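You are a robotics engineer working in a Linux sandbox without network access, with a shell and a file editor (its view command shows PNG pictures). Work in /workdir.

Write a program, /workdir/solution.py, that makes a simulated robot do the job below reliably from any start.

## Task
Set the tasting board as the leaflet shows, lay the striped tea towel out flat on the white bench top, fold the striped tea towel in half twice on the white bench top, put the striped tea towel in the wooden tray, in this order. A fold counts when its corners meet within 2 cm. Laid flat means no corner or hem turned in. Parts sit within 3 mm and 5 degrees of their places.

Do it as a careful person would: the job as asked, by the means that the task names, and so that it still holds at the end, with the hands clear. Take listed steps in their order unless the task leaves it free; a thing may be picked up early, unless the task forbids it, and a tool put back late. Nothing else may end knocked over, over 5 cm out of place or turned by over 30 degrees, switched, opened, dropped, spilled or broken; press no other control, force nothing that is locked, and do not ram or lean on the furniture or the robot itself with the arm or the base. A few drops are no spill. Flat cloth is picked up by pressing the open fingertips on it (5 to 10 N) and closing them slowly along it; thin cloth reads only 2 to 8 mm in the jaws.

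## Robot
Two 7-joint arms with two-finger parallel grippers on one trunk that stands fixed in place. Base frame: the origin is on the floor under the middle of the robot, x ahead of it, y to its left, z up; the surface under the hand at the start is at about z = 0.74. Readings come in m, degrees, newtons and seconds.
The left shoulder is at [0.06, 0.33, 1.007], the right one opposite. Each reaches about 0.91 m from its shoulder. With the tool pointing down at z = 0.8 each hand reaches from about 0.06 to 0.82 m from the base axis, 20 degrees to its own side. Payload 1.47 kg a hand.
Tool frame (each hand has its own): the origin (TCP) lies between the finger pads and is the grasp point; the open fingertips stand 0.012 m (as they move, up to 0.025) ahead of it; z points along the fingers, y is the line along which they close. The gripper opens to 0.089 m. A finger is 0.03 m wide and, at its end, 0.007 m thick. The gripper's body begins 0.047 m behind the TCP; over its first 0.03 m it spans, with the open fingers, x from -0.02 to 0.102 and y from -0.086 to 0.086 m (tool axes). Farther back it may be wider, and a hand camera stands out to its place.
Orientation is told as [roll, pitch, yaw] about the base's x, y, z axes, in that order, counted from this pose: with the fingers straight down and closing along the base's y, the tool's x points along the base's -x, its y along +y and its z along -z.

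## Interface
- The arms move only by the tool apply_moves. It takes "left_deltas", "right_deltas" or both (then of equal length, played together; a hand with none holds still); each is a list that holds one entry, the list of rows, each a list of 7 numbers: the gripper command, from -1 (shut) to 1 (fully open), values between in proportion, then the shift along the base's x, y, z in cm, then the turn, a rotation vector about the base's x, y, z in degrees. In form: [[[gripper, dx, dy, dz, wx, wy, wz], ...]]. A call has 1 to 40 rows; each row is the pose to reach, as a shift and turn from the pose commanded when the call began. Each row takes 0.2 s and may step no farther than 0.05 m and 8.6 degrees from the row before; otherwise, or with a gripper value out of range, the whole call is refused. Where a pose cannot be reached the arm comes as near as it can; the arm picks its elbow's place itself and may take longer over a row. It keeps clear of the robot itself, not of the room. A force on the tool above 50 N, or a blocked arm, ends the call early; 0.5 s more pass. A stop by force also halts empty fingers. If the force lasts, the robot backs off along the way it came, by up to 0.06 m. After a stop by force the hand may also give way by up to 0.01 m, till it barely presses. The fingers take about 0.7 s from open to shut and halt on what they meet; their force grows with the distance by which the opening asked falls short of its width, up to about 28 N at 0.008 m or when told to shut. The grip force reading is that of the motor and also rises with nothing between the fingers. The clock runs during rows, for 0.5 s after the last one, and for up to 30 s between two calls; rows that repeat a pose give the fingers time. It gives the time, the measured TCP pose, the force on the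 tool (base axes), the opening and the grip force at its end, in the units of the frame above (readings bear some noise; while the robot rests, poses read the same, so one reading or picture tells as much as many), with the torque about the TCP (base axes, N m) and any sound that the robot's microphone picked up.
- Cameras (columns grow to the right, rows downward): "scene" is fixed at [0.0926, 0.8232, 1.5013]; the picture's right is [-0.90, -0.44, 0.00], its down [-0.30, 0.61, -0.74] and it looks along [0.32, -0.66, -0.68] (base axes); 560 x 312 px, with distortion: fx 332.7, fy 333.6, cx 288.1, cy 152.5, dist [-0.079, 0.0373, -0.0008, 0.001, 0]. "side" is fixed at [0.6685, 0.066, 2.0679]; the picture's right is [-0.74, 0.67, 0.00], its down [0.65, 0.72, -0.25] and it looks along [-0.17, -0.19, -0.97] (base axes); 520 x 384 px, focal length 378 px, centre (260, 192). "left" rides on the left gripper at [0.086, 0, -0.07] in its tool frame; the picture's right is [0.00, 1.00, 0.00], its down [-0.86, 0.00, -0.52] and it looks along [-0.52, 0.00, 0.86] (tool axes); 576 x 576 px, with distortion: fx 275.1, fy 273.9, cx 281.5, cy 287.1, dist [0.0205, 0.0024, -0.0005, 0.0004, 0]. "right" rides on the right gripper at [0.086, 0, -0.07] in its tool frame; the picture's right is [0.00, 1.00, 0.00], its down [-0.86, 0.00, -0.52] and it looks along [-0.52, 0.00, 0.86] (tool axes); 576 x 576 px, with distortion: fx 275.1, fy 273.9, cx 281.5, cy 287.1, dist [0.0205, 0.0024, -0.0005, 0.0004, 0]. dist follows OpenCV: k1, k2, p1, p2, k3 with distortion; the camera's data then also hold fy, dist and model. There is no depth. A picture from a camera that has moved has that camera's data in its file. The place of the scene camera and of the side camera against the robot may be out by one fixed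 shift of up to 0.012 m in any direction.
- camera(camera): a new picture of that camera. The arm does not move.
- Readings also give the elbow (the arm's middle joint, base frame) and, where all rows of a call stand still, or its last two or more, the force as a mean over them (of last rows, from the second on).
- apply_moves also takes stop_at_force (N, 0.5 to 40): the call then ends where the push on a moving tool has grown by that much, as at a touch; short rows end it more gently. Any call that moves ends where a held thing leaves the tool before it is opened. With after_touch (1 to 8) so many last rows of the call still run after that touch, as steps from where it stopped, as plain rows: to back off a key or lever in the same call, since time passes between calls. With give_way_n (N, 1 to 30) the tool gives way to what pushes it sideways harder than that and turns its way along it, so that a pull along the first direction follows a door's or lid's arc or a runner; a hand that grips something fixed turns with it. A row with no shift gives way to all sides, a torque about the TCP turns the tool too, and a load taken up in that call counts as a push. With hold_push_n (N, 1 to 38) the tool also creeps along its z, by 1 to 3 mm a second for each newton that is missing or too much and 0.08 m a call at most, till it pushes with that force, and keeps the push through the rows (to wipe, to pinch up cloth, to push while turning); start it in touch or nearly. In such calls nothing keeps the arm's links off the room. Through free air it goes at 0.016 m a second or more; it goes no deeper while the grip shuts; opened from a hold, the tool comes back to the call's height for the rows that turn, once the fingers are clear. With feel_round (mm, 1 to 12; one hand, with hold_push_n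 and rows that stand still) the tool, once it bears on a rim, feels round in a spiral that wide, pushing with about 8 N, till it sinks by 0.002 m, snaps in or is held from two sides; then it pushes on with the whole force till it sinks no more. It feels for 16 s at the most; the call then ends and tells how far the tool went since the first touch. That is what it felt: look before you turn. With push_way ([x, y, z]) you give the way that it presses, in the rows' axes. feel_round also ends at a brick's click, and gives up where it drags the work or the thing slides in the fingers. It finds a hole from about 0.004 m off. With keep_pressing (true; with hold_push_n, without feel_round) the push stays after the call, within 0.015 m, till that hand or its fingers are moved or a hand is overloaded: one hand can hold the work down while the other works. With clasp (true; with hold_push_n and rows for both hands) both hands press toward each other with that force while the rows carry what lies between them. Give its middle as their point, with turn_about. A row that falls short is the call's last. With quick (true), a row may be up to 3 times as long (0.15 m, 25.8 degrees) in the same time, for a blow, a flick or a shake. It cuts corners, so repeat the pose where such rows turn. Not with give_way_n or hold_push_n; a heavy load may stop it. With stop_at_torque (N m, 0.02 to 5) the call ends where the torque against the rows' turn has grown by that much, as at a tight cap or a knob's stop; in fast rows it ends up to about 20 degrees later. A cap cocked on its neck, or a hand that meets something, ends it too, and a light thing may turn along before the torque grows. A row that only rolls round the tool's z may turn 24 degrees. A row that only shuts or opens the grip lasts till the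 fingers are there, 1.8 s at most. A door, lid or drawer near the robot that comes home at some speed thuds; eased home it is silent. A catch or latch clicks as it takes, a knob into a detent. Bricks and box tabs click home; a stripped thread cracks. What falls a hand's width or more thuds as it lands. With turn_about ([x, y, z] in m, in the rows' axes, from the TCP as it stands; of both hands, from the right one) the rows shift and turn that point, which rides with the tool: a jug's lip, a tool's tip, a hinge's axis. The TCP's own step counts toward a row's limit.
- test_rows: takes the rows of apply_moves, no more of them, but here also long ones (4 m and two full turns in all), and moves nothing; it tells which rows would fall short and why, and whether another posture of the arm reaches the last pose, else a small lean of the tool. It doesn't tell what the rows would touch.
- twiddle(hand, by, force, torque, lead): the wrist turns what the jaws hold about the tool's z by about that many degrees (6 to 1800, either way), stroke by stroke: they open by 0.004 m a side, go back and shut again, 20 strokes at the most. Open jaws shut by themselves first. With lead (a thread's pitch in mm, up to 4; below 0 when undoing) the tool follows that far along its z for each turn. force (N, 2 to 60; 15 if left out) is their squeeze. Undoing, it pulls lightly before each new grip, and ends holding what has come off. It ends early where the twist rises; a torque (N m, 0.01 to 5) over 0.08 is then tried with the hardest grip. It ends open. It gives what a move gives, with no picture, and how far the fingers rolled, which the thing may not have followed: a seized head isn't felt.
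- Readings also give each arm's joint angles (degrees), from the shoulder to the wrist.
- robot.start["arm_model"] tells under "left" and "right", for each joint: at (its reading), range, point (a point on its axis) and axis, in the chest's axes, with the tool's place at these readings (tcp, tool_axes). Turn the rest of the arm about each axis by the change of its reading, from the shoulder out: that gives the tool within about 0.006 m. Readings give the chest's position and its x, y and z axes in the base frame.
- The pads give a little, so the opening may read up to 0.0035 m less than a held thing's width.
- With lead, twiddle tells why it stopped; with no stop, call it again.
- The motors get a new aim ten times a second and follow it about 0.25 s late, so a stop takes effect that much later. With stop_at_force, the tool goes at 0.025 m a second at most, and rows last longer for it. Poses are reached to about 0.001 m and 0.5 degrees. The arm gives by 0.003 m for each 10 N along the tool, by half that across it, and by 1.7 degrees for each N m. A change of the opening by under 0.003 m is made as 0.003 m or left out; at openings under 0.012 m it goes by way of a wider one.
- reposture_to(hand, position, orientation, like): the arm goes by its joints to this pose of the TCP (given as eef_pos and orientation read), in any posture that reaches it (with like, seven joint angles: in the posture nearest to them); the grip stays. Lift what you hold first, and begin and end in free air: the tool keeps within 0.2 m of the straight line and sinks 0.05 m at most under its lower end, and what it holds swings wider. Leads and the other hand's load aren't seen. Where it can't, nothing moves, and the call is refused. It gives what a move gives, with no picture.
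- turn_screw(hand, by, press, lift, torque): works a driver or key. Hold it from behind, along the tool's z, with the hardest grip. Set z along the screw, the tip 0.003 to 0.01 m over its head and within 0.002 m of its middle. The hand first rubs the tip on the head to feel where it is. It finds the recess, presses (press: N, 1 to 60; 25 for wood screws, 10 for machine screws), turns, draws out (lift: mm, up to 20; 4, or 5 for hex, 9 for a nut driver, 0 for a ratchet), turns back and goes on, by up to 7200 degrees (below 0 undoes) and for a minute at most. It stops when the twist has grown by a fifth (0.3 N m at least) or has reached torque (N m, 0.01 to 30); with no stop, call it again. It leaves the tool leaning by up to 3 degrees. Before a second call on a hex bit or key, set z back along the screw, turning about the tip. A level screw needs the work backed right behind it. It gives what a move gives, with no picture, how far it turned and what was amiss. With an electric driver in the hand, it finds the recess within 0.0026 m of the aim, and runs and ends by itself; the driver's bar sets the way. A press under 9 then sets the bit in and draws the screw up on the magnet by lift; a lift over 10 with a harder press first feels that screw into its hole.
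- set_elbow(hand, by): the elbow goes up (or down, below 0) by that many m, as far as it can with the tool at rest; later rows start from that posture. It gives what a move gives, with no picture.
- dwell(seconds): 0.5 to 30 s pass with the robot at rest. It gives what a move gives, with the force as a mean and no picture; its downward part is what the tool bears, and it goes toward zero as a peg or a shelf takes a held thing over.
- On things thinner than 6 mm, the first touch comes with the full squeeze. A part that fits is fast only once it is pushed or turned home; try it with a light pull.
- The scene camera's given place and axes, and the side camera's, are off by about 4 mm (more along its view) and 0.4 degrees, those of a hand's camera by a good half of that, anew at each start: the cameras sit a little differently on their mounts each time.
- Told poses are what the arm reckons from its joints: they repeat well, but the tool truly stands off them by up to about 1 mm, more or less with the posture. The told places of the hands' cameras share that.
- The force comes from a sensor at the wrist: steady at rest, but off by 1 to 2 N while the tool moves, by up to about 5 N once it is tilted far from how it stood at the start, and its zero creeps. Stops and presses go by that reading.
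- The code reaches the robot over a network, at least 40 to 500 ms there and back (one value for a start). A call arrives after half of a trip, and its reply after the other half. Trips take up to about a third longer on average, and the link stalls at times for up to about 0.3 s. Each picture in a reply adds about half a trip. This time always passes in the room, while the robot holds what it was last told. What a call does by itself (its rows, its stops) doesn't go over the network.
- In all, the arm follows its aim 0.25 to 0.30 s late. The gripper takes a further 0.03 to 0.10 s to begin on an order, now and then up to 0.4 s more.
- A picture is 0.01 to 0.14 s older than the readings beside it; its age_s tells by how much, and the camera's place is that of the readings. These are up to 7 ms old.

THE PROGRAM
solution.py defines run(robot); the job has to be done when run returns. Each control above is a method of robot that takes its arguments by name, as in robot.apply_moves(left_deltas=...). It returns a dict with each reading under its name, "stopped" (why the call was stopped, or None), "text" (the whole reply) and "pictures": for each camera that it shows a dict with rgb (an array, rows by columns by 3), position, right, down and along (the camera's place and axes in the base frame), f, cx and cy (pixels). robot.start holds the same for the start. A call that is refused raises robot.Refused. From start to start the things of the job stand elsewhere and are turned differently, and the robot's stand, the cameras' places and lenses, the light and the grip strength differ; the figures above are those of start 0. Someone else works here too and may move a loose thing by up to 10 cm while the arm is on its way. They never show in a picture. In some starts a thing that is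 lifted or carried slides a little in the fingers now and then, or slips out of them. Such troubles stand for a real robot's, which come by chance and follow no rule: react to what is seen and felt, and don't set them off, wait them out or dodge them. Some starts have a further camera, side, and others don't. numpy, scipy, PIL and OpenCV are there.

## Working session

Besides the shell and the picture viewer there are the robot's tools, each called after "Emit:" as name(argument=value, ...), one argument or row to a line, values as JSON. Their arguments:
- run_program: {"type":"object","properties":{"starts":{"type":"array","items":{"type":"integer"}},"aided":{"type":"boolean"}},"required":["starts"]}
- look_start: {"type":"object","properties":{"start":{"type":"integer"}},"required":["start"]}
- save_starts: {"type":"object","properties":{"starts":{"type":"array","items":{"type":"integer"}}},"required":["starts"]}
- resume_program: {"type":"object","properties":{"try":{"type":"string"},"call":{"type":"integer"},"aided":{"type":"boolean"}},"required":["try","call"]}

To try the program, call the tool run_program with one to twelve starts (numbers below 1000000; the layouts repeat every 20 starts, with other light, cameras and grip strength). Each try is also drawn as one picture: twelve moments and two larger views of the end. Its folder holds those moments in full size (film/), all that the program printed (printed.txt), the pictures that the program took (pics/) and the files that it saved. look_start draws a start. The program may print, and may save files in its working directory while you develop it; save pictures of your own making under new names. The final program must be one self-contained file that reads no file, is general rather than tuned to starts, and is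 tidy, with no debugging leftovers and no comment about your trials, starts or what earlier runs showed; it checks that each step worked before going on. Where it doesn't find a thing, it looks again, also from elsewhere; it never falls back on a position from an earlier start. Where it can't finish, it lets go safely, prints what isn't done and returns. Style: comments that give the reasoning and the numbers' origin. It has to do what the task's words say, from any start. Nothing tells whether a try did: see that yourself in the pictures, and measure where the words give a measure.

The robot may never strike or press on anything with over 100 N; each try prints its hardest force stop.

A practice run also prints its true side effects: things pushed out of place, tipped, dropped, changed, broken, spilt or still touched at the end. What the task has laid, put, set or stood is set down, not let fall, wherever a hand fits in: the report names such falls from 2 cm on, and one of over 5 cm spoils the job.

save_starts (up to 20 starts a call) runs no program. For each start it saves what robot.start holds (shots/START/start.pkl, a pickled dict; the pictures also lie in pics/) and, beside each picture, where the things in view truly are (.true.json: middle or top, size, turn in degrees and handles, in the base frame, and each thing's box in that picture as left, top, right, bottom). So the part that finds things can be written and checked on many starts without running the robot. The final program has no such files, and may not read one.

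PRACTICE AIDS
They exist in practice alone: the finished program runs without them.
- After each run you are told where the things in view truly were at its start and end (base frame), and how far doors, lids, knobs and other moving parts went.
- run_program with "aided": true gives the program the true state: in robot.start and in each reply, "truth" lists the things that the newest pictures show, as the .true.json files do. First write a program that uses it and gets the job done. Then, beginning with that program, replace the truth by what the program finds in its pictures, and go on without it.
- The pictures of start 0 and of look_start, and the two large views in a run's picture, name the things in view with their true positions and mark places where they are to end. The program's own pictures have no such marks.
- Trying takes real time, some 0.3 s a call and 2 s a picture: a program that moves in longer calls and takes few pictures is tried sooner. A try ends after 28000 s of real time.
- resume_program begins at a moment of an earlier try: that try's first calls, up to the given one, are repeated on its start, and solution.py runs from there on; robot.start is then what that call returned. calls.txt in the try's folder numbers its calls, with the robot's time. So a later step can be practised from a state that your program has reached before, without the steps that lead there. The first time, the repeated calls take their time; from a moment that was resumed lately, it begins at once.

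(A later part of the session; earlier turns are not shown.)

```bash
cd /workdir && cat src/50_towel_see.py src/70_towel.py
```

```text
# ---------------------------------------------------------------------------- seeing the towel

# The towel, measured lying flat: the stripes run along its length; each edge band is blue.
TOWEL_LENGTH, TOWEL_WIDTH = 0.395, 0.294
STRIPE_PERIOD, WHITE_STRIPE, EDGE_BANDS = 0.038, 0.0125, (0.026, 0.016)


class Tip:
    """A point that sticks out of the towel's outline.

    match is near 1 where the stripes round it are those of a corner lying open; side and
    hem are then the ways in which the long edge and the short one run from it.
    """

    def __init__(self, xy, inward, match, side=None, hem=None):
        self.xy, self.inward, self.match, self.side, self.hem = xy, inward, match, side, hem
        self.is_open = match > 0.75

    def ends_hem_at(self, xy, least):
        """Whether this corner's short hem runs to that place, and is at least so long."""
        return least < dist(self.xy, xy) < 0.31 and self.hem @ unit(xy - self.xy) > 0.9


class TowelView:
    """The towel's blue stripes and outline in a plan of the bench."""

    def __init__(self, plan):
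        self.plan = plan
        colour = plan.colour
        # Lit folds still have twice as much blue as red; the bluest shadows have 1.3 times.
        blue = (colour[..., 2] > 1.6 * colour[..., 0]) & (colour[..., 2] > 0.25) & plan.seen
        blue = plan.opened(blue, 0.003)
        blobs = plan.outlines(plan.closed(blue, 0.031))   # bridges the white stripes
        self.found = bool(blobs) and area_of(blobs[0]) > 0.002
        if self.found:
            self.outline = blobs[0]
            self.mask = plan.filled(self.outline)
            self.blue = blue & self.mask
            self.area = area_of(self.outline)
            self.centre = plan.xy[self.mask].mean(0)
            self.whole = plan.shows_all(self.outline)

    def rectangle(self):
        """The rectangle that most of the outline lies on; its yaw is that of its shorter side."""
        def block(p):
            return Block(p[:2], BENCH_Z, p[2:4], np.degrees(p[4]))

        first = Block.round_outline(self.outline, BENCH_Z)
        fit = least_squares(lambda p: block(p).beside(self.outline) / 0.0015,
                            [*first.xy, *(first.size - 0.002), np.radians(first.yaw)],
                            x_scale=0.002, loss="cauchy")
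        return block(fit.x)

    def quadrangle(self):
        """Where lines along the four sides meet: near right, far right, far left, near left."""
        shape = self.rectangle()
        corners = np.array(sorted(shape.corners, key=lambda c: heading(c - shape.xy)))
        sides = []
        for start, end in zip(corners, np.roll(corners, -1, 0)):
            way = unit(end - start)
            along, aside = ((self.outline - start) @ np.column_stack([way, left_of(way)])).T
            near = (abs(aside) < 0.015) & (along > 0.02) & (along < dist(start, end) - 0.02)
            # White stripes end at a hem unseen, which dents it: the outer part is what counts.
            for _ in range(2):
                fit = np.polyfit(along[near], aside[near], 1)
                near &= aside < np.polyval(fit, along) + 0.0005
            normal = left_of(way) - fit[0] * way
            sides.append((normal, normal @ start + fit[1]))
        return np.array([np.linalg.solve([a[0], b[0]], [a[1], b[1]])
                         for a, b in zip(sides[-1:] + sides, sides)])

    def gap_to(self, places):
        """How far each place is from the outline."""
        return np.linalg.norm(self.outline - np.asarray(places)[:, None], axis=2).min(1)

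    def tips(self):
        """The outline's convex points, each tried against the pattern of a corner."""
        line, reach = self.outline, int(0.024 / self.plan.cell)
        chord = (np.roll(line, reach, 0) + np.roll(line, -reach, 0)) / 2
        jut = np.linalg.norm(chord - line, axis=1) * self.plan.sample(self.mask, chord)
        tips = []
        for i in np.argsort(-jut):
            if jut[i] < 0.0075:
                break
            if all(dist(line[i], t.xy) > 0.022 for t in tips):
                tips.append(self._as_corner(line[i], unit(chord[i] - line[i])))
        return tips

    def _as_corner(self, xy, inward):
        # A patch of 45 by 62 mm from the corner on takes in the edge band, the first white
        # stripe and part of the next blue one; a 10 mm margin round it has to be bare bench.
        u, v = (a.ravel() for a in np.meshgrid(np.arange(-0.0085, 0.045, 0.003),
                                               np.arange(-0.0085, 0.062, 0.003)))
        shifts = np.stack(np.meshgrid(*[np.arange(-0.004, 0.0041, 0.002)] * 2), -1).reshape(-1, 2)
        best = Tip(xy, inward, 0.0)
        for band in EDGE_BANDS:
            inside = (u > 0) & (v > 0)
            stripe = inside & ((v < band) | ((v - band) % STRIPE_PERIOD > WHITE_STRIPE))
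            parts = (stripe, inside & ~stripe, (u < 0) & (v > 0), v < 0)
            for side in (1, -1):
                for turn in np.arange(-28.0, 29.0, 4.0):
                    along = direction(heading(inward) - 45 * side + turn)
                    across = side * left_of(along)
                    patch = np.outer(u, along) + np.outer(v, across)
                    right = self.plan.sample(self.blue, xy + shifts[:, None] + patch) == stripe
                    score = np.prod([right[:, part].mean(1) for part in parts], axis=0)
                    k = np.argmax(score)
                    if score[k] > best.match:
                        best = Tip(xy + shifts[k], unit(along + across), score[k], along, across)
        return best if best.match > 0.5 else Tip(xy, inward, best.match)


# ---------------------------------------------------------------------------- laying the towel out

# A pinch raises a pleat. At a corner it is made this far in from the edge that it runs along
# and from the other one, so that both fingertips bear fully on the cloth.
FROM_ALONG, FROM_ACROSS = 0.028, 0.019

# The hand's yaw against the hands' line at which the cloth is not twisted, when they hold a
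# diagonal and when they hold a short hem; at_corner: it has pinched a corner that lay open.
Grip = namedtuple("Grip", "flip hem_flip at_corner")


class TowelSpreader:
    def __init__(self, bench):
        self.bench, self.arms, self.hands = bench, bench.arms, ClothHands(bench)
        # The towel has room only with its length along x, in the lane between tray and board.
        # Places on the bench count from the lane's near right corner.
        self.origin = np.array([bench.edge + 0.018, bench.tray.corners[:, 1].max()])
        width = bench.board.corners[:, 1].min() - self.origin[1]
        self.middle = min(width / 2, 0.185)
        self.lane = self.origin + (TOWEL_LENGTH / 2, self.middle)
        self.grips = {}   # of the hands that hold, in the order of taking hold

    def see(self, hand, middle, z=1.14, yaw=180):
        if self.arms.elbow_is_out(hand):
            self.hands.park(hand)
        pic = self.bench.look_at(hand, middle - 0.03 * direction(yaw), z, yaw)
        return TowelView(Plan(pic, BENCH_Z + 0.002, middle, 0.4))

    def look(self):
        """The whole towel from above, wherever it is."""
        self.bench.rise(HANDS)
        self.hands.park("left")
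        middle, z, view = self.lane, 1.14, None
        for aside in ((-0.1, 0.25), (0.0, -0.3), (-0.15, 0.0), (0.0, 0.0)):
            seen = self.see("right", middle, z)
            view = seen if seen.found else view
            if seen.found and seen.whole:
                break
            middle, z = seen.centre if seen.found else self.lane + aside, 1.17
        if view is None:
            raise Failed("the towel was not found")
        dlook(self,view)
        return view

    def spread_out(self):
        """Lays the towel flat, and gives the view that shows it so."""
        for _ in range(PAR.get('rounds',12)):
            view = self.look()
            faults = self.faults(view)
            log('faults',faults)
            if faults is not None and faults.max() < PAR.get('flat',0.009):
                return view
            if self.arms.reply['clock']>PAR['tmax']: break
            try:
                if not any(self.lay_from(*hem) for hem in self.short_hems(view, faults is not None)):
                    self.unfurl(view)
            except Failed as e:
                log('EXC',e)
            self.put_down()
        raise Failed("the towel does not lie flat")

    def faults(self, view):
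        """How far the near corners, the far ones and the hems are drawn in; None if it isn't spread."""
        shape = view.rectangle()
        if view.area < 0.8 * TOWEL_LENGTH * TOWEL_WIDTH or abs(shape.axes[1, 0]) < 0.85:
            return None
        short = np.maximum((TOWEL_WIDTH, TOWEL_LENGTH) - shape.size, 0.0)
        corners = shape.corners
        hems = view.gap_to(np.linspace(corners, np.roll(corners, 1, 0), 9)[1:-1].reshape(-1, 2))
        corners = view.gap_to(corners[np.argsort(corners[:, 0])])
        return np.array([corners[:2].max(), corners[2:].max(), hems.max(), *short])

    def short_hems(self, view, spread):
        """The hems that can be taken: left corner, right corner and the way the towel runs from them."""
        hems = []
        if spread:
            shape = view.rectangle()
            side = shape.axes[1] * np.sign(shape.axes[1, 0])
            corners = sorted(sorted(shape.corners, key=lambda c: c[0])[:2], key=lambda c: -c[1])
            for k, hem in enumerate((-left_of(side), left_of(side))):
                # A corner that is turned in is taken where the cloth now ends.
                tip = view.outline[np.argmin((view.outline - corners[k]) @ (side + hem))]
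                corners[k] = corners[k] if dist(tip, corners[k]) < 0.006 else tip
            hems.append((*corners, side))
        tips = [t for t in view.tips() if t.is_open]
        return hems + [(a.xy, b.xy, unit(a.side + b.side)) for a in tips for b in tips
                       if a.xy[1] > b.xy[1] and a.ends_hem_at(b.xy, 0.27) and b.ends_hem_at(a.xy, 0.27)]

    def lay_from(self, left, right, side):
        """Takes a hem by its corners and lays the towel out. False if they are out of reach."""
        way = left_of(side) * np.sign(left_of(side) @ (left - right))
        spots = {"left": left - FROM_ACROSS * way, "right": right + FROM_ACROSS * way}
        poses = self.hands.plan({h: self.hands.pinch_choices(h, xy + FROM_ALONG * side, [heading(way), heading(-way)])
                                 for h, xy in spots.items()})
        if poses:
            log('HEM'); dwhich(self,left,right)
            self.hands.pinch(poses)
            flips = {h: 180.0 * (abs(wrap(p.yaw - heading(way))) > 90) for h, p in poses.items()}
            self.lay_out(self.lift(Line.through(poses, flips)))
        return bool(poses)

    def unfurl(self, view):
        """Goes hand over hand from corner to corner, and lays the towel down from a short hem.

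        What hangs lowest from any spot is a corner, and from a corner it is the opposite one.
        Held by that diagonal and laid down, the towel shows its other two corners.
        """
        self.take_first(view)
        for count in range(4):
            if not self.trail(*self.grips):
                return
            line = self.draw_taut({h: g.flip for h, g in self.grips.items()})
            # Between the grips at two corners, a long edge measures 0.35 and the diagonal 0.43.
            if line.span > (0.335 if all(g.at_corner for g in self.grips.values()) else 0.385):
                break
            older, newer = self.grips
            worse = newer if count == 0 and self.grips[older].at_corner else older
            self.hands.follow([line.but(middle=self.lane, span=min(line.span, 0.2)).holding(HANG_Z + 0.03)], 0.04)
            self.let_go(worse)
        else:
            return
        if self.lay_diagonal(line):
            line = self.draw_taut({h: g.hem_flip for h, g in self.grips.items()})
            if line.span < 0.29 and all(g.at_corner for g in self.grips.values()):
                self.lay_out(line)
            elif line.span < 0.29:
                self.lay_away(line)

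    def let_go(self, hand):
        self.hands.release([hand])
        del self.grips[hand]

    def take(self, hand, tip, toward, depth=0.022):
        """Pinches a tip, with the pleat pointing toward where the other hand is to hold.

        Of the two triangles that hang from a diagonal, the one beside a pleat curls up. The
        left one is wanted, so at a corner the left hand pleats along the long edge and the
        right hand along the hem. False if the hand cannot get at the tip.
        """
        spot, turns = tip.xy + depth * tip.inward, (0, 20, -20, 40, -40)
        if tip.is_open:
            toward, across = (tip.side, tip.hem) if hand == "left" else (tip.hem, tip.side)
            spot, turns = tip.xy + FROM_ALONG * across + FROM_ACROSS * toward, (0, 10, -10)
        sense = 1 if hand == "right" else -1
        along = heading(sense * toward)
        hem = heading(sense * tip.hem) if tip.is_open else along
        first = along if abs(wrap(along - hem - 45)) < 90 else along + 180
        yaws = [first + flip + turn for flip in (0, 180) for turn in turns]
        poses = self.hands.plan({hand: self.hands.pinch_choices(hand, spot, yaws)})
        if poses:
            log('take',hand[0],round(100*tip.match),'yaw',round(poses[hand].yaw)); dwhich(self,tip.xy)
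            self.hands.pinch(poses)
            flip = 180.0 * (abs(wrap(poses[hand].yaw - along)) > 90)
            # With its camera toward the chest, the hand would have no room at the bench's edge.
            hem_flip = max(wrap(along + flip - hem - 45) + 45, -30.0)
            # What passed for a corner may be a fold's end; its pleat is then 3.6 mm or more.
            self.grips[hand] = Grip(flip, hem_flip, tip.is_open and self.arms.gap(hand) < 0.0042)
        return bool(poses)

    def take_first(self, view):
        """Takes the likeliest corner, with the left hand if it reaches: that one is to keep it."""
        self.grips = {}
        tips = sorted(view.tips(), key=lambda t: -t.match - t.is_open - 1.5 * dist(t.xy, view.centre))
        for tip in tips + [Tip(view.centre, direction(0), 0.0)]:
            for hand in HANDS:
                if self.hands.pinch_choices(hand, tip.xy + 0.02 * tip.inward, range(0, 360, 30)):
                    self.hands.park(OTHER[hand])
                    # Of a heap, the fingers should get no more than the outermost fold.
                    if self.take(hand, tip, tip.inward, depth=0.012):
                        return
        raise Failed("the hands cannot get at the towel")

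    def trail(self, hand):
        """Hangs the towel from this hand and draws it out; True once the other hand has its end."""
        # The longest free stretch of the bench runs from behind the tray to before the board.
        start, end = self.origin + {"left": [(0.28, 0.12), (0.03, 0.48)], "right": [(0.11, 0.29), (0.42, -0.04)]}[hand]
        pose, other = self.arms.pose[hand], OTHER[hand]
        stations = [{hand: in_reach(hand, pose.but(z=max(pose.z, 0.95)))}]
        for t, z in ((0.0, 1.27), (0.12, 1.21), (0.85, 0.9), (1.0, 0.83)):
            xy = start + t * (end - start)
            stations.append({hand: in_reach(hand, Pose(xy, z, within_turn(hand, xy, 125.0 + self.grips[hand].flip), gap=0.0))})
        self.hands.park(other)
        self.hands.follow(stations[:2], step=0.04, rest=4)
        self.hands.follow(stations[2:], step=0.04)
        view = self.see(other, start + 0.2 * (end - start))
        log('trail',hand[0]); dlook(self,view)
        tips = [t for t in view.tips() if dist(t.xy, end) > 0.14] if view.found else []
        tips.sort(key=lambda t: -dist(t.xy, end) - 0.05 * t.match - 0.07 * (t.match > 0.86))
        return any(self.take(other, tip, end - tip.xy) for tip in tips[:3])

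    def lift(self, line):
        """Lifts the towel with both hands till it hangs free over the lane. Gives their line."""
        held = line.but(middle=self.origin + (0.1, self.middle), heading=90.0, span=max(line.span, 0.18))
        halfway = line.but(middle=(line.middle + held.middle) / 2, heading=(line.heading + 90.0) / 2)
        self.hands.follow([self.hands.raised(HANDS, 0.04)], step=0.02)
        self.hands.follow([halfway.holding(1.03), held.holding(HANG_Z)], step=0.035, rest=2)
        return held

    def draw_taut(self, flips):
        """Lifts the towel and parts the hands till they feel it pull. Gives their line."""
        line = Line.through(self.arms.pose, flips)
        line = self.lift(line.but(span=line.span - 0.01))
        self.hands.follow([line.but(span=0.49).holding(HANG_Z)], step=0.003, stop_at_force=PAR['taut'])
        log('span',Line.through(self.arms.pose,flips).span,*[h[0]+str(int(flips[h]))+'uc'[int(g.at_corner)] for h,g in self.grips.items()])
        return line.but(span=Line.through(self.arms.pose, flips).span - 0.003)

    def lay(self, line, y, track):
        """Lays the hanging towel down. track: the hands' x in the lane and height over the bench."""
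        stations = [self.hands.clear(line.but(middle=self.origin + (x, y)).holding(TOUCH_Z + up)) for x, up in track]
        self.hands.follow(stations[:1], step=0.03, rest=4)
        self.hands.follow(stations[1:])

    def lay_diagonal(self, line):
        """Lays down the two triangles, 0.235 deep, that hang from a diagonal.

        True once the right hand has the tip of the left one; else both hands have let go.
        """
        # The right hand stops above the tray, so that the left tip stays clear of the board.
        deeper = 0.0 if line.span > 0.385 else 0.05
        self.lay(line, 0.16, [(0.33 + deeper, 0.26 + deeper), (0.25 + deeper, 0.2 + deeper), (0.06, 0.035)])
        self.let_go("right")
        view = self.see("right", self.origin + (0.2, 0.17))
        dlook(self,view)
        held = self.arms.pose["left"].xy
        tips = view.tips() if view.found else []
        for tip in tips:
            tip.is_open = tip.match > 0.6 and tip.ends_hem_at(held, 0.185)
            if tip.is_open and self.take("right", tip, tip.hem):
                return True
        # A tip that has curled up is known by its place, if the left hand has a true corner.
        tips = [t for t in tips if 0.19 < dist(t.xy, held) < 0.28 and -50 < heading(t.xy - held) < -5]
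        for tip in sorted(tips, key=lambda t: -t.xy[0])[:1] if self.grips["left"].at_corner else []:
            log('by place')
            if self.take("right", tip, unit(held - tip.xy)):
                return True
        self.arms.move(self.hands.clear({"left": in_reach("left", self.arms.pose["left"].but(z=TOUCH_Z + 0.01))}))
        self.let_go("left")
        return False

    def lay_away(self, line):
        """Draws the free hem up over the bench's edge, which smooths it; it stays within reach."""
        start = max(-0.045, 0.19 - self.origin[0])
        self.lay(line, self.middle - 0.015, [(start, 0.415), (start, 0.345), (0.108, 0.255), (0.338, 0.035), (0.378, 0.008)])
        self.hands.release(HANDS, 0.03)

    def lay_out(self, line):
        """Lays the towel down from a short hem, the free hem first and at the far end.

        Let go on the bench, the held hem would stay pleated. So it is let go beyond the
        bench's edge, where it falls straight, and the towel is then drawn back on.
        """
        self.lay(line, self.middle, [(0.43, 0.385), (0.32, 0.325), (0.03, 0.04), (-0.035, 0.02)])
        self.hands.release(HANDS)
        self.draw_on(self.look())

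    def draw_on(self, view):
        """Draws the towel by its far hem till all of it lies on the bench."""
        shape = view.rectangle()
        far = sorted(sorted(shape.corners, key=lambda c: -c[0])[:2], key=lambda c: -c[1])
        shift = np.array([self.origin[0] + TOWEL_LENGTH + 0.002 - np.mean(far, 0)[0], 0.0])
        insets = np.arange(0.045, 0.2, 0.015)
        poses = {h: self.hands.sliding_pose(h, corner + np.outer(insets, unit(shape.xy - corner)), shift)
                 for h, corner in zip(HANDS, far)}
        if not all(poses.values()) or room_between(*poses.values()) < 0.015:
            poses = {"right": self.hands.sliding_pose("right", np.mean(far, 0) - np.outer(insets - 0.02, (1, 0)), shift)}
        log('slide',shift[0],len(poses))
        if all(poses.values()):
            self.hands.slide(poses, dict.fromkeys(poses, shift))

    def put_down(self):
        """Lowers what the hands still hold over the lane and lets go."""
        holders = self.hands.holders
        if len(holders) == 2:
            self.arms.grip({holders.pop(): 0.045})
        for hand in holders:
            self.bench.rise([OTHER[hand]])
            self.hands.park(OTHER[hand])
            pose = self.arms.pose[hand]
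            xy = np.clip(pose.xy, self.lane - (0.1, 0.05), self.lane + (0.1, 0.05))
            self.arms.move({hand: [in_reach(hand, Pose(xy, z, within_turn(hand, xy, pose.yaw), gap=0.0))
                                   for z in (max(pose.z, 0.87), 0.79)]}, step=0.03)
            self.hands.release([hand])
```

```bash
cd /workdir && cat src/10_motion.py src/35_bench.py
```

```text
from collections import namedtuple

import numpy as np
import cv2
from scipy.optimize import least_squares
from scipy.spatial.transform import Rotation

HANDS = ("left", "right")
SHOULDER = {"left": np.array([0.06, 0.33]), "right": np.array([0.06, -0.33])}
TOOL_DOWN = np.diag([-1.0, 1.0, -1.0])   # tool axes (columns) at orientation 0, 0, 0
FULL_GAP = 0.089
NEAREST, FARTHEST = 0.14, 0.618          # stretch() with the elbow well inside its limits
AROUND = np.array([(np.cos(a), np.sin(a)) for a in np.radians(range(0, 360, 5))])


class Failed(Exception):
    """A step that could not be done, even after its retries."""


def unit(v):
    v = np.asarray(v, float)
    return v / max(np.linalg.norm(v), 1e-9)


def heading(v):
    return np.degrees(np.arctan2(v[1], v[0]))


def direction(degrees):
    return np.array([np.cos(np.radians(degrees)), np.sin(np.radians(degrees))])


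def left_of(v):
    return np.array([-v[1], v[0]])


def wrap(degrees):
    return (degrees + 180.0) % 360.0 - 180.0


def dist(a, b):
    return float(np.linalg.norm(np.asarray(a, float) - b))


class Pose:
    """A hand's place, yaw, lean and opening.

    The yaw is not wrapped, so that it also says which way round the wrist turns. The lean is
    a level vector: the way in which the fingertips swing out of the vertical, in degrees.
    """

    def __init__(self, xy, z, yaw, lean=(0.0, 0.0), gap=FULL_GAP):
        self.xy = np.array(xy[:2], float)
        self.z, self.yaw, self.gap = float(z), float(yaw), float(gap)
        self.lean = np.array(lean, float)

    def but(self, **changes):
        fields = dict(xy=self.xy, z=self.z, yaw=self.yaw, lean=self.lean, gap=self.gap)
        return Pose(**{**fields, **changes})

    def toward(self, other, t):
        return Pose(*(a + t * (b - a) for a, b in zip(self._fields(), other._fields())))

    def _fields(self):
        return self.xy, self.z, self.yaw, self.lean, self.gap

    @property
    def pos(self):
        return np.array([*self.xy, self.z])

    @property
    def rot(self):
        tilt = Rotation.from_rotvec([self.lean[1], -self.lean[0], 0.0], degrees=True)
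        return tilt * Rotation.from_euler("z", self.yaw, degrees=True)

    @property
    def axes(self):
        return self.rot.as_matrix() @ TOOL_DOWN


def mid_yaw(hand, xy):
    """The yaw at which the last joint is mid-range: the camera side faces away from the shoulder."""
    return 180.0 + heading(np.asarray(xy[:2]) - SHOULDER[hand])


def wind(hand, xy, yaw):
    """The same yaw, wound so that the last joint has it within its range."""
    return mid_yaw(hand, xy) + wrap(yaw - mid_yaw(hand, xy))


def hand_balls(hand, pose):
    """Balls (x, y, z, radius) that cover a hand, its wrist and the near part of its forearm."""
    jaw = pose.gap / 2
    # In tool axes, from the gripper's data and from side views of one hand by the other.
    balls = [(0.093, 0, -0.085, 0.022), (0.06, 0, -0.11, 0.014),      # camera and stalk
             (-0.04, 0, -0.105, 0.026),                               # box on the back
             (0, 0, -0.18, 0.045), (0, 0, -0.25, 0.055)]              # wrist
    for side in (1, -1):
        balls += [(0, side * (jaw + 0.005), 0.003, 0.018), (0, side * (jaw + 0.012), -0.035, 0.02),
                  (0, side * (jaw + 0.027), -0.07, 0.018),            # finger and knuckle
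                  (0, side * 0.028, -0.076, 0.03), (0, side * 0.018, -0.13, 0.04)]   # body
    balls = np.array(balls)
    balls[:, :3] = pose.pos + balls[:, :3] @ pose.axes.T
    # The forearm comes from the shoulder's side and passes the wrist on its right.
    back = np.append(unit(SHOULDER[hand] - balls[4, :2]), 0.0)
    right, up = np.append(left_of(back), 0.0), np.array([0.0, 0.0, 1.0])
    arm = [balls[4, :3] + b * back + r * right + u * up
           for b, r, u in ((0.076, 0, 0), (0.076, 0.05, 0), (0.16, 0.04, 0.04), (0.24, 0, 0.07))]
    return np.vstack([balls, np.column_stack([arm, np.full(len(arm), 0.052)])])


def room_between(left, right):
    """The narrowest gap between the two hands at these poses."""
    a, b = hand_balls("left", left), hand_balls("right", right)
    return (np.linalg.norm(a[:, None, :3] - b[:, :3], axis=2) - a[:, None, 3] - b[:, 3]).min()


def stretch(hand, pose):
    """How far the wrist's bend is from the shoulder; 0.645 m at most for a straight arm."""
    wrist = pose.pos - 0.247 * pose.axes[:, 2]
    return np.linalg.norm(wrist - np.append(SHOULDER[hand], 1.007)) - 0.076


def hand_points(pose):
    """Points on those parts of a hand that come nearest to things on the bench."""
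    jaw, tip = pose.gap / 2, fingertip(pose.gap)
    finger = ((0.0, tip), (0.007, tip), (0.012, 0.0), (0.02, -0.02), (0.03, -0.035), (0.042, -0.047))
    points = [(x, side * (jaw + out), z) for out, z in finger
              for x in (-0.015, 0.0, 0.015) for side in (1, -1)]
    points += [(x, y, -0.06) for x in (-0.03, 0.03, 0.06, 0.085, 0.11) for y in (-0.025, 0.0, 0.025)]
    points += [(x, y, z) for x, y in 0.065 * AROUND[::6] for z in (-0.085, -0.2)]
    return pose.pos + np.array(points) @ pose.axes.T


def fingertip(gap):
    """How far the fingertips stand ahead of the TCP: 12 mm when open, 25 mm when near shut."""
    return np.interp(gap, (0.03, 0.05, 0.07, FULL_GAP), (0.025, 0.024, 0.02, 0.012))


def in_reach(hand, pose, way=None):
    """The pose, leaned as little as will bring its wrist within the arm's range."""
    outward = unit(pose.xy - SHOULDER[hand])
    way = outward if way is None else np.asarray(way, float)
    if stretch(hand, pose) < NEAREST:
        way = -outward
    for degrees in range(0, 71, 2):
        leaned = pose.but(lean=pose.lean + degrees * way)
        if NEAREST <= stretch(hand, leaned) <= FARTHEST:
            break
    return leaned


class Arms:
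    """Absolute moves on top of the robot's relative rows."""

    def __init__(self, robot):
        self.robot = robot
        self.reply = robot.start
        self.mount = {h: np.zeros(6) for h in HANDS}
        self.pose = {h: self.measured(h) for h in HANDS}

    def measured(self, hand):
        pos = self.reply[hand + "_eef_pos"]
        rot = Rotation.from_euler("xyz", self.reply[hand + "_orientation"], degrees=True)
        fingers = rot.apply([0.0, 0.0, -1.0])
        lean = unit(fingers[:2]) * np.degrees(np.arccos(np.clip(-fingers[2], -1, 1)))
        yaw = (Pose(pos, 0, 0, lean).rot.inv() * rot).as_euler("xyz", degrees=True)[2]
        # The last joint's reading tells the winding; the two arms count it in mirrored senses.
        joint = self.reply[hand + "_joint angles"][6] * (1 if hand == "left" else -1)
        near = mid_yaw(hand, pos) + joint
        return Pose(pos, pos[2], near + wrap(yaw - near), lean, self.gap(hand))

    def gap(self, hand):
        return self.reply[hand + "_finger_gap"]

    def force(self, hand):
        return np.array(self.reply.get(hand + "_mean force") or self.reply[hand + "_force"])

    def load(self, hand):
        """The force and the torque on the tool."""
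        return np.array([self.force(hand), self.reply[hand + "_ft_torque"]])

    def _rows(self, paths):
        args = {}
        for hand, path in paths.items():
            start, rows, last = self.pose[hand], [], np.zeros(3)
            for pose in path:
                turn = (pose.rot * start.rot.inv()).as_rotvec(degrees=True)
                other = turn - 360.0 * unit(turn)   # the same turn, told the long way round
                last = turn if dist(turn, last) <= dist(other, last) else other
                grip = np.clip(2 * pose.gap / FULL_GAP - 1, -1, 1)
                rows.append([float(v) for v in (grip, *(100 * (pose.pos - start.pos)), *last)])
            args[hand + "_deltas"] = [rows]
        return args

    def play(self, paths, **options):
        """Plays one pose a row for each hand. True if every hand got to its last pose."""
        count = len(next(iter(paths.values())))
        for first in range(0, count, 40):
            part = {h: p[first:first + 40] for h, p in paths.items()}
            self.reply = self.robot.apply_moves(**self._rows(part), **options)
            arrived = self.reply["stopped"] is None
            for hand, path in part.items():
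                want, got = path[-1], self.measured(hand)
                # The hand trails its aim by up to 3 mm as a call ends; more means that the
                # robot has dropped the aim, and its rows then count from where the hand is.
                off = (dist(want.pos, got.pos) > 0.005
                       or (want.rot * got.rot.inv()).magnitude() > np.radians(3))
                if off or self.reply["stopped"] or "hold_push_n" in options:
                    want = got.but(gap=want.gap)
                self.pose[hand] = want
                arrived = arrived and not off
            if not arrived:
                return False
        return True

    def trace(self, ways, step=0.04, turn=8.0, rest=0):
        """Rows through each hand's waypoints, the hands in step, easing in and out."""
        ways = {h: [self.pose[h]] + (w if isinstance(w, list) else [w]) for h, w in ways.items()}
        legs = len(next(iter(ways.values()))) - 1
        cost = [max(max(dist(w[i].pos, w[i + 1].pos) / step,
                        (abs(w[i].yaw - w[i + 1].yaw) + dist(w[i].lean, w[i + 1].lean)) / turn,
                        1e-3) for w in ways.values()) for i in range(legs)]
        marks = np.concatenate([[0.0], np.cumsum(cost)])
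        count = int(np.ceil(marks[-1])) + (1 if marks[-1] > 0.5 else 0)
        speed = np.ones(count)
        speed[[0, -1]] = 0.5
        stations = np.interp(np.cumsum(speed) / speed.sum() * marks[-1], marks, range(legs + 1))
        paths = {}
        for hand, w in ways.items():
            legs_at = np.minimum(stations.astype(int), legs - 1)
            path = [w[i].toward(w[i + 1], s - i).but(gap=w[i + 1].gap)
                    for i, s in zip(legs_at, stations)]
            paths[hand] = path + [path[-1]] * rest
        return paths

    def move(self, ways, step=0.045, turn=8.0, rest=0, **options):
        """Follows the waypoints, unless that would bring the two hands together."""
        paths = self.trace(ways, step, turn, rest)
        count = len(next(iter(paths.values())))
        poses = {h: paths.get(h, [self.pose[h]] * count) for h in HANDS}
        room = min(map(room_between, poses["left"], poses["right"]))
        if room < min(-0.005, room_between(self.pose["left"], self.pose["right"]) - 0.002):
            raise Failed("the hands would meet")
        return self.play(paths, **options)

    def settle(self, poses):
        """Brings hands in free air to within 0.3 mm of these poses' heights.

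        After a press, the robot's aim lies a few millimetres beyond the pose that it told.
        """
        for _ in range(3):
            self.move(poses, rest=2)
            self.pose.update({h: self.pose[h].but(z=self.measured(h).z) for h in poses})
            if all(abs(self.pose[h].z - p.z) < 0.0003 for h, p in poses.items()):
                break

    def grip(self, gaps):
        """Moves the fingers alone; such a row lasts till they are there."""
        self.play({h: [self.pose[h].but(gap=gap)] * 2 for h, gap in gaps.items()})

    def elbow_is_out(self, hand):
        """With the elbow swung far out, the first joint meets its stop on inward reaches."""
        return abs(self.reply[hand + "_joint angles"][2]) > 40

    def repose(self, hand, joints):
        """Keeps the hand's pose, in the posture nearest to these joint angles."""
        try:
            self.reply = self.robot.reposture_to(hand=hand, position=self.reply[hand + "_eef_pos"],
                                                 orientation=self.reply[hand + "_orientation"], like=joints)
        except self.robot.Refused:
            return   # nothing has moved, and the present posture mostly serves too
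        self.pose[hand] = self.measured(hand)

    def picture(self, hand):
        pic = self.robot.camera(camera=hand)["pictures"][hand]
        pic = {**pic, **{k: np.array(pic[k], float) for k in ("position", "right", "down", "along")}}
        return {**remounted(pic, self.mount[hand]), "gap": self.gap(hand)}


class Part:
    def __init__(self, kind, xy, foot_z):
        self.kind, self.xy, self.foot_z = kind, xy, foot_z

    @property
    def block(self):
        return Block(self.xy, self.foot_z + self.kind.height, radius=0.0295)


class Bench:
    """Where things stand, as last seen, and the looks that keep it up to date."""

    def __init__(self, arms):
        self.arms = arms
        self.tray = self.board = self.edge = self.leaflet = None
        self.parts = []

    def blocks(self, without=None):
        known = [self.tray, self.board, *(self.leaflet or [])]
        return [b for b in known if b] + [p.block for p in self.parts if p is not without]

    def clearance(self, points, without=None):
        return min([b.clearance(points) for b in self.blocks(without)], default=1.0)

    def rise(self, hands, z=CLEAR_Z):
        """Lifts these hands straight up, if they are lower than z."""
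        low = {h: in_reach(h, self.arms.pose[h].but(z=z)) for h in hands
               if self.arms.pose[h].z < z - 0.005}
        if low:
            self.arms.move(low)

    def travel(self, poses, rest=0):
        """Takes empty hands to these poses, over everything that stands on the bench."""
        self.rise(poses)
        for z in np.arange(CLEAR_Z, 1.09, 0.035):
            ways = {h: [in_reach(h, p.but(z=max(p.z, z))) for p in (self.arms.pose[h], goal)]
                    for h, goal in poses.items()}
            if all(self.clearance(hand_points(a.toward(b, t))) > 0.01
                   for a, b in ways.values() for t in np.linspace(0.1, 0.9, 9)):
                break
        self.arms.move({h: way + [in_reach(h, poses[h])] for h, way in ways.items()}, rest=rest)

    def look_at(self, hand, xy, z, yaw):
        """A picture with xy some 12 degrees off straight down, mid-way in the free field."""
        ahead = CAMERA_OUT - 0.21 * (z + CAMERA_UP - BENCH_Z)
        self.travel({hand: Pose(xy + ahead * direction(yaw), z, yaw)}, rest=2)
        return self.arms.picture(hand)

    def survey(self):
        # Both cameras turn inward: that is the short way round from the start, at a height
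        # above the leaflet.
        self.arms.move({h: in_reach(h, p.but(z=1.08, gap=FULL_GAP)) for h, p in self.arms.pose.items()})
        self.travel({"left": Pose((0.43, 0.12), 1.08, 90), "right": Pose((0.43, -0.42), 1.08, 270)}, 2)
        self.find_tray(self.arms.picture("right"))
        for count, pic in enumerate(self.left_views()):
            if count and self.board and self.edge and self.leaflet and self.all_parts_seen():
                break
        if not (self.board and self.edge):
            raise Failed("the board or the bench's edge was not found")
        # With no leaflet in sight, nothing behind the board counts as free.
        self.leaflet = self.leaflet or [Block(self.board.xy + (0.29, 0.0), 1.0, (0.3, 0.6))]

    def left_views(self):
        """Pictures of the left part of the bench from ever new places, each taken in."""
        for xy, z, yaw in (((0.43, 0.12), 1.08, 90), ((0.43, 0.36), 1.08, 90), ((0.55, 0.25), 1.06, 30),
                           ((0.42, -0.05), 1.04, 90), ((0.35, 0.2), 1.0, 180), ((0.35, 0.42), 1.0, 180),
                           ((0.58, 0.4), 1.03, 180), ((0.56, 0.12), 1.03, 180)):
            self.travel({"left": Pose(xy, z, yaw)}, rest=2)
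            pic = self.arms.picture("left")
            self.board = find_board(pic) or self.board
            self.edge = self.edge or find_front_edge(pic, self.tray)
            if self.board:
                self.leaflet = self.leaflet or find_leaflet(pic, self.board)
            if self.leaflet:
                self.note_parts(pic)
            yield pic

    def find_tray(self, pic):
        for y in (-0.55, -0.35, -0.6, -0.45):
            tray, whole = find_tray(pic)
            if whole:
                self.tray = tray
                return
            pic = self.look_at("right", tray.xy if tray else np.array([0.45, y]), 1.08,
                               self.arms.pose["right"].yaw)
        raise Failed("the tray was not found")

    def note_parts(self, pic, centre=None, reach=0.45):
        """Takes in the loose parts that this picture shows."""
        for kind in (BOWL, CUP, LID):
            for xy in find_rings(pic, kind, BENCH_Z, centre, reach):
                # The leaflet has prints of all parts: whatever is seen through it is not there.
                sight = np.linspace(pic["position"], (*xy, BENCH_Z + kind.rim), 30)
                if self.board.beside(xy) > 0.01 and all(b.clearance(sight) > 0 for b in self.leaflet):
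                    self.note(Part(kind, xy, BENCH_Z))

    def note(self, part):
        """A part replaces whatever was thought to stand in its place."""
        self.parts = [p for p in self.parts
                      if dist(p.xy, part.xy) > 0.04 or p.foot_z + 0.03 < part.foot_z] + [part]

    def all_parts_seen(self):
        kinds = [p.kind for p in self.parts]
        return CUP in kinds and LID in kinds and kinds.count(BOWL) >= 3
```

```bash
cd /workdir && cat dev/draw.py dev/dbg.py dev/mock.py dev/rs.sh dev/tl.sh dev/ts.sh; cat mk.sh
```

```text
def draw_view(V,tips=(),C=None,extra=(),txt=''):
    P=V.plan; o=np.clip(P.colour*190,0,255).astype(np.uint8)[...,::-1].copy(); o[~P.seen]//=2
    o=np.ascontiguousarray(o[::-1,::-1]); H,W=o.shape[:2]
    px=lambda q:(int(W-1-(q[1]-P.low[1])/P.cell),int(H-1-(q[0]-P.low[0])/P.cell))
    for t in tips:
        cv2.line(o,px(t.xy),px(t.xy+0.015*t.inward),(0,255,0),2); cv2.putText(o,f'{100*t.match:.0f}',px(t.xy-0.022*t.inward+[-.006,.012]),0,0.6,(0,110,0) if not t.is_open else (200,0,200),2)
    if C is not None:
        for k,c in enumerate(C): cv2.circle(o,px(c),4,(0,0,255),-1); cv2.putText(o,str(k),px(c),0,0.7,(0,0,255),2)
    for q in extra: cv2.circle(o,px(q),10,(255,255,255),2)
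    o=o[130:-130,70:-70].copy(); cv2.putText(o,txt,(3,o.shape[0]-8),0,0.8,(0,0,255),2)
    return o
def tw(W):
    t=truth({'truth':W.arms.robot.truth},'striped tea towel'); return t[0] if t else None
def tsum(W):
    t=tw(W)
    if not t: return ''
    C=np.array(t['own_corners']); S=[dist(C[i,:2],C[j,:2]) for i,j in ((0,1),(2,3),(1,2),(3,0),(0,2),(1,3))]
    return f"open {t['lies_open']} top {t['top_z']} d{[int(round(1e3*x)) for x in S]} z{[int(round(1e3*z-740)) for z in C[:,2]]}".replace(', ',' ')
_K=[0]
def dlook(W,V):
    if not V.found: return log("LOOK nothing")
    _K[0]+=1; t=tw(W)
    cv2.imwrite(f'o{_K[0]:02d}.jpg',draw_view(V,V.tips() if V.found and V.area<0.1 else (),t and t['own_corners'],txt=str(t and t['lies_open'])))
    log('LOOK',_K[0],'call',W.arms.robot.n,tsum(W),'area',V.area,'' if V.whole else 'NOT WHOLE')
def dwhich(W,*spots):
    t=tw(W)
    if t:
        C=np.array(t['own_corners'])[:,:2]
        log('   is',*[f'c{np.argmin(np.linalg.norm(C-s,axis=1))}@{1e3*np.linalg.norm(C-s,axis=1).min():.0f}' for s in spots])
def dcorners(W,corners):
    t=tw(W)
    if t:
        C=np.array(t['own_corners'])[:,:2]
        log('   corner errors',*[tuple(int(round(1e3*v)) for v in c-C[np.argmin(np.linalg.norm(C-c,axis=1))]) for c in corners])
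def dhang(W):
    t=tw(W)
    if t:
        C=np.array(t['own_corners']); m=C.mean(0)
        log('   corners',np.round(m,3),*[str(tuple(int(round(1e3*v)) for v in c-m)).replace(' ','') for c in C])
def save_bench(B):
    _pickle.dump((B.tray.__dict__,B.board.__dict__,B.edge,[b.__dict__ for b in B.leaflet],[(p.kind.name,p.xy,p.foot_z) for p in B.parts],B.arms.mount),open('bench.pkl','wb'))
def load_bench(B,data):
    import base64
    tray,board,B.edge,leaf,parts,B.arms.mount=_pickle.loads(base64.b64decode(data))
    blk=lambda d:Block(d['xy'],d['top'],d['size'],d['yaw'],d['radius'])
    B.tray,B.board,B.leaflet=blk(tray),blk(board),[blk(d) for d in leaf]
    B.parts=[Part({k.name:k for k in (CUP,LID,BOWL)}[n],xy,z) for n,xy,z in parts]
PAR={}
def snap(A,name,hs=('right',)):
    for h in hs:
        p=A.picture(h); cv2.imwrite(f'z{name}{h[0]}.jpg',p['rgb'][200:480,130:440,::-1])
def report(W,v,name):
    t=tw(W); C=np.array(t['own_corners']) if t else np.zeros((4,3))
    D=lambda i,j:int(round(1e3*dist(C[i],C[j])))
    log('RES',name,'pairs',D(0,3),D(1,2),'all',max(D(i,j) for i in range(4) for j in range(4)),'fit',np.round(1e3*v.rectangle().size),'box',np.round(1e3*Block.round_outline(v.outline,0).size)); dhang(W)
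def big(A,name,hand='left'):
    p=A.picture(hand); cv2.imwrite(f'z{name}{hand[0]}.jpg',cv2.resize(p['rgb'][270:420,170:400,::-1],None,fx=2,fy=2,interpolation=cv2.INTER_CUBIC))
def frame(W,o,u,v):
    R=np.array([[*u,0],[*v,0],[0,0,1]]).T
    def rel(name):
        t=tw(W)
        if not t: return
        C=np.array(t['own_corners']); c=np.append(C[:,:2].mean(0) if o is None else o,0.74)
        log('LOOK',name,*[str(tuple(int(round(x)) for x in 1e3*(q-c)@R)).replace(' ','') for q in C])
    return rel

# ---------------- development only ----------------
import time as _time, pickle as _pickle
_T0=_time.time(); _LOG=[]; _N=[0]
def log(*a):
    with open('log.txt','a') as f: f.write(' '.join(np.array2string(x,precision=4,suppress_small=True) if isinstance(x,np.ndarray) else (f'{x:.4g}' if isinstance(x,float) else str(x)) for x in a)+'\n')
def truth(r,name): return [t for t in (r.get('truth') or []) if t['name']==name]
class Spy:
    def __init__(s,robot):
        s.r=robot; s.start=robot.start; s.Refused=robot.Refused; s.n=0; s.truth=robot.start.get('truth')
        if 'left_eef_pos' not in s.start: s.start={**s.start,**s.dwell(seconds=0.5)}
    def __getattr__(s,name):
        f=getattr(s.r,name)
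        def g(**kw):
            r=f(**kw); s.n+=1
            if r.get('truth'): s.truth=r['truth']
            if name=='camera':
                c=kw['camera']; p=r['pictures'][c]
                _pickle.dump({'pic':{k:v for k,v in p.items() if k!='rgb'},'truth':r.get('truth'),'r':{k:v for k,v in r.items() if k not in('pictures','truth','text')}},open(f'c{s.n:03d}_{c}.pkl','wb'))
                log(f'  #{s.n} camera {c}')
            elif name=='test_rows':
                if 'fall short' in r['text']: log(f'  #{s.n} test',r['text'][:260])
            else:
                hs=[h for h in HANDS if h+'_deltas' in kw] or ([kw['hand']] if 'hand' in kw else [])
                extra=[l for l in r['text'].split('\n') if not l.startswith(('clock','left_','right_','chest','left joints','right joints'))]
                o={k:v for k,v in kw.items() if 'deltas' not in k}
                t=truth(r,'striped tea towel')
                log(f"  #{s.n} {r['clock']:.1f}s/{_time.time()-_T0:.0f} {name[:5]}",o or '',*[f"{h[0]} n{len(kw.get(h+'_deltas',[[]])[0])} {r[h+'_eef_pos']} {r[h+'_orientation']} F{r.get(h+'_mean force') or r[h+'_force']} g{r[h+'_finger_gap']}/{r[h+'_gripper_force']} J{[int(j) for j in r[h+'_joint angles']]}" for h in hs],*[e[:230] for e in extra], ('\n        T '+str(t[0]['own_corners'])+' '+str(t[0]['lies_open'])+' '+str(t[0]['top_z'])) if t and globals().get('LOGT') else '')
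            return r
        return g
TN={'brewing cup':'brewing cup','lid':'china lid','bowl':'tasting bowl'}
def near(A,kind,xy):
    T=[t for t in A.robot.truth or [] if t['name']==TN[kind.name]]
    if T:
        t=min(T,key=lambda t:dist(t['centre'][:2],xy)); log('      true',np.array(t['centre'][:2])-xy,'foot',t['foot_top_z'][0],'tilt',t['tilt'])
def tlog(S):
    for t in S.truth or []:
        if t['name'] in('tasting board','brewing cup','china lid','tasting bowl'): log('   true',t['name'],t['centre'],t.get('yaw'),t.get('tilt'),t.get('foot_top_z'))
import sys,traceback; sys.path.insert(0,'/workdir/dev')
from ld import *
G={'log':lambda *a:None,'dlook':lambda *a:None,'dwhich':lambda *a:None,'near':lambda *a:None,'dhang':lambda *a:None,'dcorners':lambda *a:None,'snap':lambda *a:None,'big':lambda *a:None,'tsum':lambda *a:'','frame':lambda *a:(lambda *b:None),'PAR':dict(rounds=2,tmax=700,flat=0.011,taut=1.2,pull=1.5,ups=(0.004,0.003),ov=0.009,gap3=0.07,inside=0.035,roll=6,push3=5,high=0.1,push=12,strip=0.04,over=0.0,strip3=0.038)}
load_src(G); globals().update({k:v for k,v in G.items() if k[0]!='_'})
class Mock:
    def __init__(s,pics,rng):
        s.pics,s.rng=pics,rng; s.A=None; s.n=0
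        s.P={'left':Pose((0.5,0.2),0.85,130),'right':Pose((0.43,-0.42),1.08,270)}; s.start=s.rep(None)
    def rep(s,stopped):
        r={'stopped':stopped,'text':'','clock':0}
        for h,p in s.P.items():
            r[h+'_eef_pos']=list(p.pos); r[h+'_orientation']=list(p.rot.as_euler('xyz',degrees=True)); r[h+'_force']=[0,0,0]
            r[h+'_finger_gap']=p.gap if p.gap>0 else s.rng.choice([0.0025,0.0],p=[1,0] if len(sys.argv)>3 else [.985,.015]); r[h+'_joint angles']=[0]*6+[(p.yaw-mid_yaw(h,p.xy))*(1 if h=='left' else -1)]
        return r
    def camera(s,camera): return {'pictures':{camera:s.pics[s.rng.integers(len(s.pics))]}}
    def apply_moves(s,**kw):
        s.n+=1; k=-1; stopped=None
        for h in s.paths:
            R=np.array([[0]*7]+kw[h+'_deltas'][0]); rot=Rotation.from_rotvec(R[:,4:],degrees=True)
            if np.linalg.norm(np.diff(R[:,1:4],axis=0),axis=1).max()>5 or np.degrees((rot[1:]*rot[:-1].inv()).magnitude().max())>8.6: raise RuntimeError('refused')
        if 'stop_at_force' in kw and len(s.paths)==2:
            want=s.rng.choice([0.26,0.26,0.35,0.46]); sp=[dist(a.xy,b.xy) for a,b in zip(*s.paths.values())]; k=int(np.argmin(np.abs(np.array(sp)-want))); stopped='f'
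        for h,p in s.paths.items():
            s.P[h]=p[k]
            for q in p[:k if k>0 else None]:
                if abs(q.yaw-mid_yaw(h,q.xy))>172: s.warn('yaw '+h)
                if stretch(h,q)>0.645: s.warn('far '+h)
                if stretch(h,q)<0.11: s.warn('near '+h)
            c=[b.clearance(np.vstack([hand_points(q) for q in p])) for b in s.B.blocks()]
            if min(c)<0.004: s.warn('hit '+h+str(np.argmin(c))+(' %.3f '%min(c)+str(np.round(s.B.edge,2)) if np.argmin(c) else ''))
        return s.rep(stopped)
    def warn(s,w):
        f=[x.name for x in traceback.extract_stack() if x.filename=='<string>']; W[(w,'/'.join(f[0:5]))]=W.get((w,'/'.join(f[0:5])),0)+1
W={}
def make(run,rng,pics):
    M=Mock(pics,rng); A=Arms(M); B=Bench(A); M.B=B
    rows=A._rows
    def spy(paths): M.paths=paths; return rows(paths)
    A._rows=spy
    tray,board,B.edge,leaf,parts,A.mount=pickle.load(open(run+'/bench.pkl','rb'))
    blk=lambda d:Block(d['xy'],d['top'],d['size'],d['yaw'],d['radius'])
    B.tray,B.board,B.leaflet=blk(tray),blk(board),[blk(d) for d in leaf]
    B.parts=[Part({k.name:k for k in (CUP,LID,BOWL)}[n],xy,z) for n,xy,z in parts]
    return B
def hemlay(B):
    W=TowelSpreader(B); W.hands.park('left'); W.see('right',W.lane); W.grips={}
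    for fl in (0.,180.):
        W.hands.park('right'); assert W.take('left',Tip(W.origin+(0.05,0.33),direction(-45),0.9,direction(0) if fl else direction(-90),direction(-90) if fl else direction(0)),None); W.hands.park('right')
        W.trail('left') if 0 else None
        assert W.take('right',Tip(W.origin+(0.3,0.05),direction(135),0.3),direction(135))
        line=W.lift(Line.through(W.arms.pose,{h:g.flip for h,g in W.grips.items()})).but(span=0.44); W.hands.follow([line.holding(HANG_Z)])
        W.lay(line,0.16,[(0.33,0.26),(0.25,0.2),(0.06,0.035)]); W.let_go('right'); W.see('right',W.origin+(0.2,0.17))
        assert W.take('right',Tip(W.origin+(0.28,0.23),direction(180),0.9,direction(233),direction(143)),None)
        line=W.lift(Line.through(W.arms.pose,{h:g.hem_flip for h,g in W.grips.items()})).but(span=0.23)
        W.lay_away(line) if PAR['first']=='away' else (W.lay(line,W.middle,[(0.43, 0.385), (0.32, 0.325), (0.03, 0.04), (-0.035, 0.02)]),W.hands.release(HANDS))
        W.bench.rise(HANDS); W.hands.park('left'); W.see('right',W.lane); W.grips={}
def folds(B):
    W=TowelSpreader(B); F=TowelFolder(W); W.hands.park('left'); W.see('right',W.lane)
    C=np.array(sorted(Block(W.lane,0,(0.395,0.294)).corners,key=lambda c:heading(c-W.lane)))
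    W.draw_on(type('V',(),{'rectangle':lambda s:Block(W.lane-(0.04,0),0,(0.294,0.31),90)})()); W.bench.rise(HANDS); W.hands.park('left'); W.see('right',W.lane)
    W.look=lambda:(W.bench.rise(HANDS),W.hands.park('left'),W.see('right',W.lane),type('V',(),{'quadrangle':lambda s:C+[(0.01,0),(0,0),(0,0),(0,0)]})())[-1]; F.square_up(C+[(0,0),(0,0),(0,0),(0.01,0)]); F.hem_edge=lambda hem,out:hem
    F.fold_first(C); W.bench.rise(HANDS); W.hands.park('left'); W.see('right',W.lane)
    way=F.fold_second(Block(c:=W.origin+(max(0.2,0.5-W.origin[0]),0.2),0,(0.197,0.294),60)); W.bench.rise(HANDS); W.hands.park('left'); W.see('right',W.lane)
    F.carry(Block(c+0.073*way,0,(0.147,0.197),heading(way)),way)
if __name__=='__main__':
  for run in sorted(glob.glob('runs/'+sys.argv[1]+'*')):
    if not os.path.exists(run+'/bench.pkl'): continue
    pics=[p for n,c,p,d in load_run(run) if c=='right'][1:]
    for seed in range(int(sys.argv[2])):
        B=make(run,np.random.default_rng(seed),pics)
        try: eval(sys.argv[3] if len(sys.argv)>3 else 'TowelSpreader(B).spread_out()')
        except Failed as e:
            if 'lie flat' not in str(e): print(run,seed,e,'/'.join(x.name for x in traceback.extract_tb(e.__traceback__)[1:]))
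        except Exception: print(run,seed,traceback.format_exc()[-900:])
  for k,v in W.items(): print(k,v)
#!/bin/bash
# digest + montage of the last run
cd /workdir; R=$(ls -d runs/* | tail -1 | sed 's/runs.//; s/_start.*//'); date +%T; dev/tl.sh $R | sed 's/corners \[[^]]*\]/\n  C/g; s/ call [0-9]*//; s/ d\[[^]]*\] z\[[^]]*\] area [0-9.]*//' | grep -v "^TOWEL\|^---"; python3 dev/vw.py $R ${1:-6} ${2:-0.85} "${@:3}" 2>/dev/null
#!/bin/bash
# towel-stage digest
case $1 in *_start*) G=/workdir/runs/$1;; *) G="/workdir/runs/$1*";; esac
for r in $G; do echo "--- $(basename $r)"; python3 - "$r/log.txt" <<'P'
import sys,re
t=open(sys.argv[1]).read()
t=t[t.find('TOWEL'):] if 'TOWEL' in t else t[-600:]
t=re.sub(r'\n \[',' [',t); t=re.sub(r'\[ +','[',t); t=re.sub(r' +\]',']',t)
out=''
if 'Traceback' in t:
    k=t.find('Traceback'); tb=t[k:].strip().split('\n'); t=t[:k]+'\nLOOK!! '+' | '.join(x.strip() for x in tb[-4:] if '~~' not in x and '^^' not in x)
for l in t.split('\n'):
    if l.startswith('  #'):
        if out.count('!!')<2 and re.search('passed its limit|out of reach|blocked|fall short',l): out+='\n     !!'+re.sub(r'J\[.*?\]|stops so far.*? N|\(the readings.*','',l)[:250]+'\n    '
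    elif l and not l.startswith('        T') and l!='faults None': out+=('\n' if l.startswith('LOOK') else ' ')+re.sub(' +',' ',l.strip())[:260]
print(out.strip())
P
done
#!/bin/bash
# very short digest
for r in $(ls -d /workdir/runs/$1_* | sed 's/.*start//' | sort -n); do /workdir/dev/tl.sh $1_start$r | sed -e 's/ top [0-9.]* / /; s/ area [0-9.]*//; s/call [0-9]* //; s/pinched/p/g; s/ d\[.*\] z\[[^]]*\]//; s/LOOK //; s/open //; s/ yaw [-0-9]*//g; s/NOT WHOLE/NW/; s/take //; s/trail/tr/g; s/ is / /; s/p 0.00/p/g; s/span 0./S/; s/ 125 0//; s/faults/F/; s/TOWEL origin.*//; s/^--- [0-9]*_start/#/' | cut -c1-${2:-90} | paste -sd'|' | cut -c1-${3:-900}; done
#!/bin/bash
cd /workdir; cat src/[1-8]*.py dev/dbg.py "$@" > solution.py; python3 -m py_compile solution.py
```

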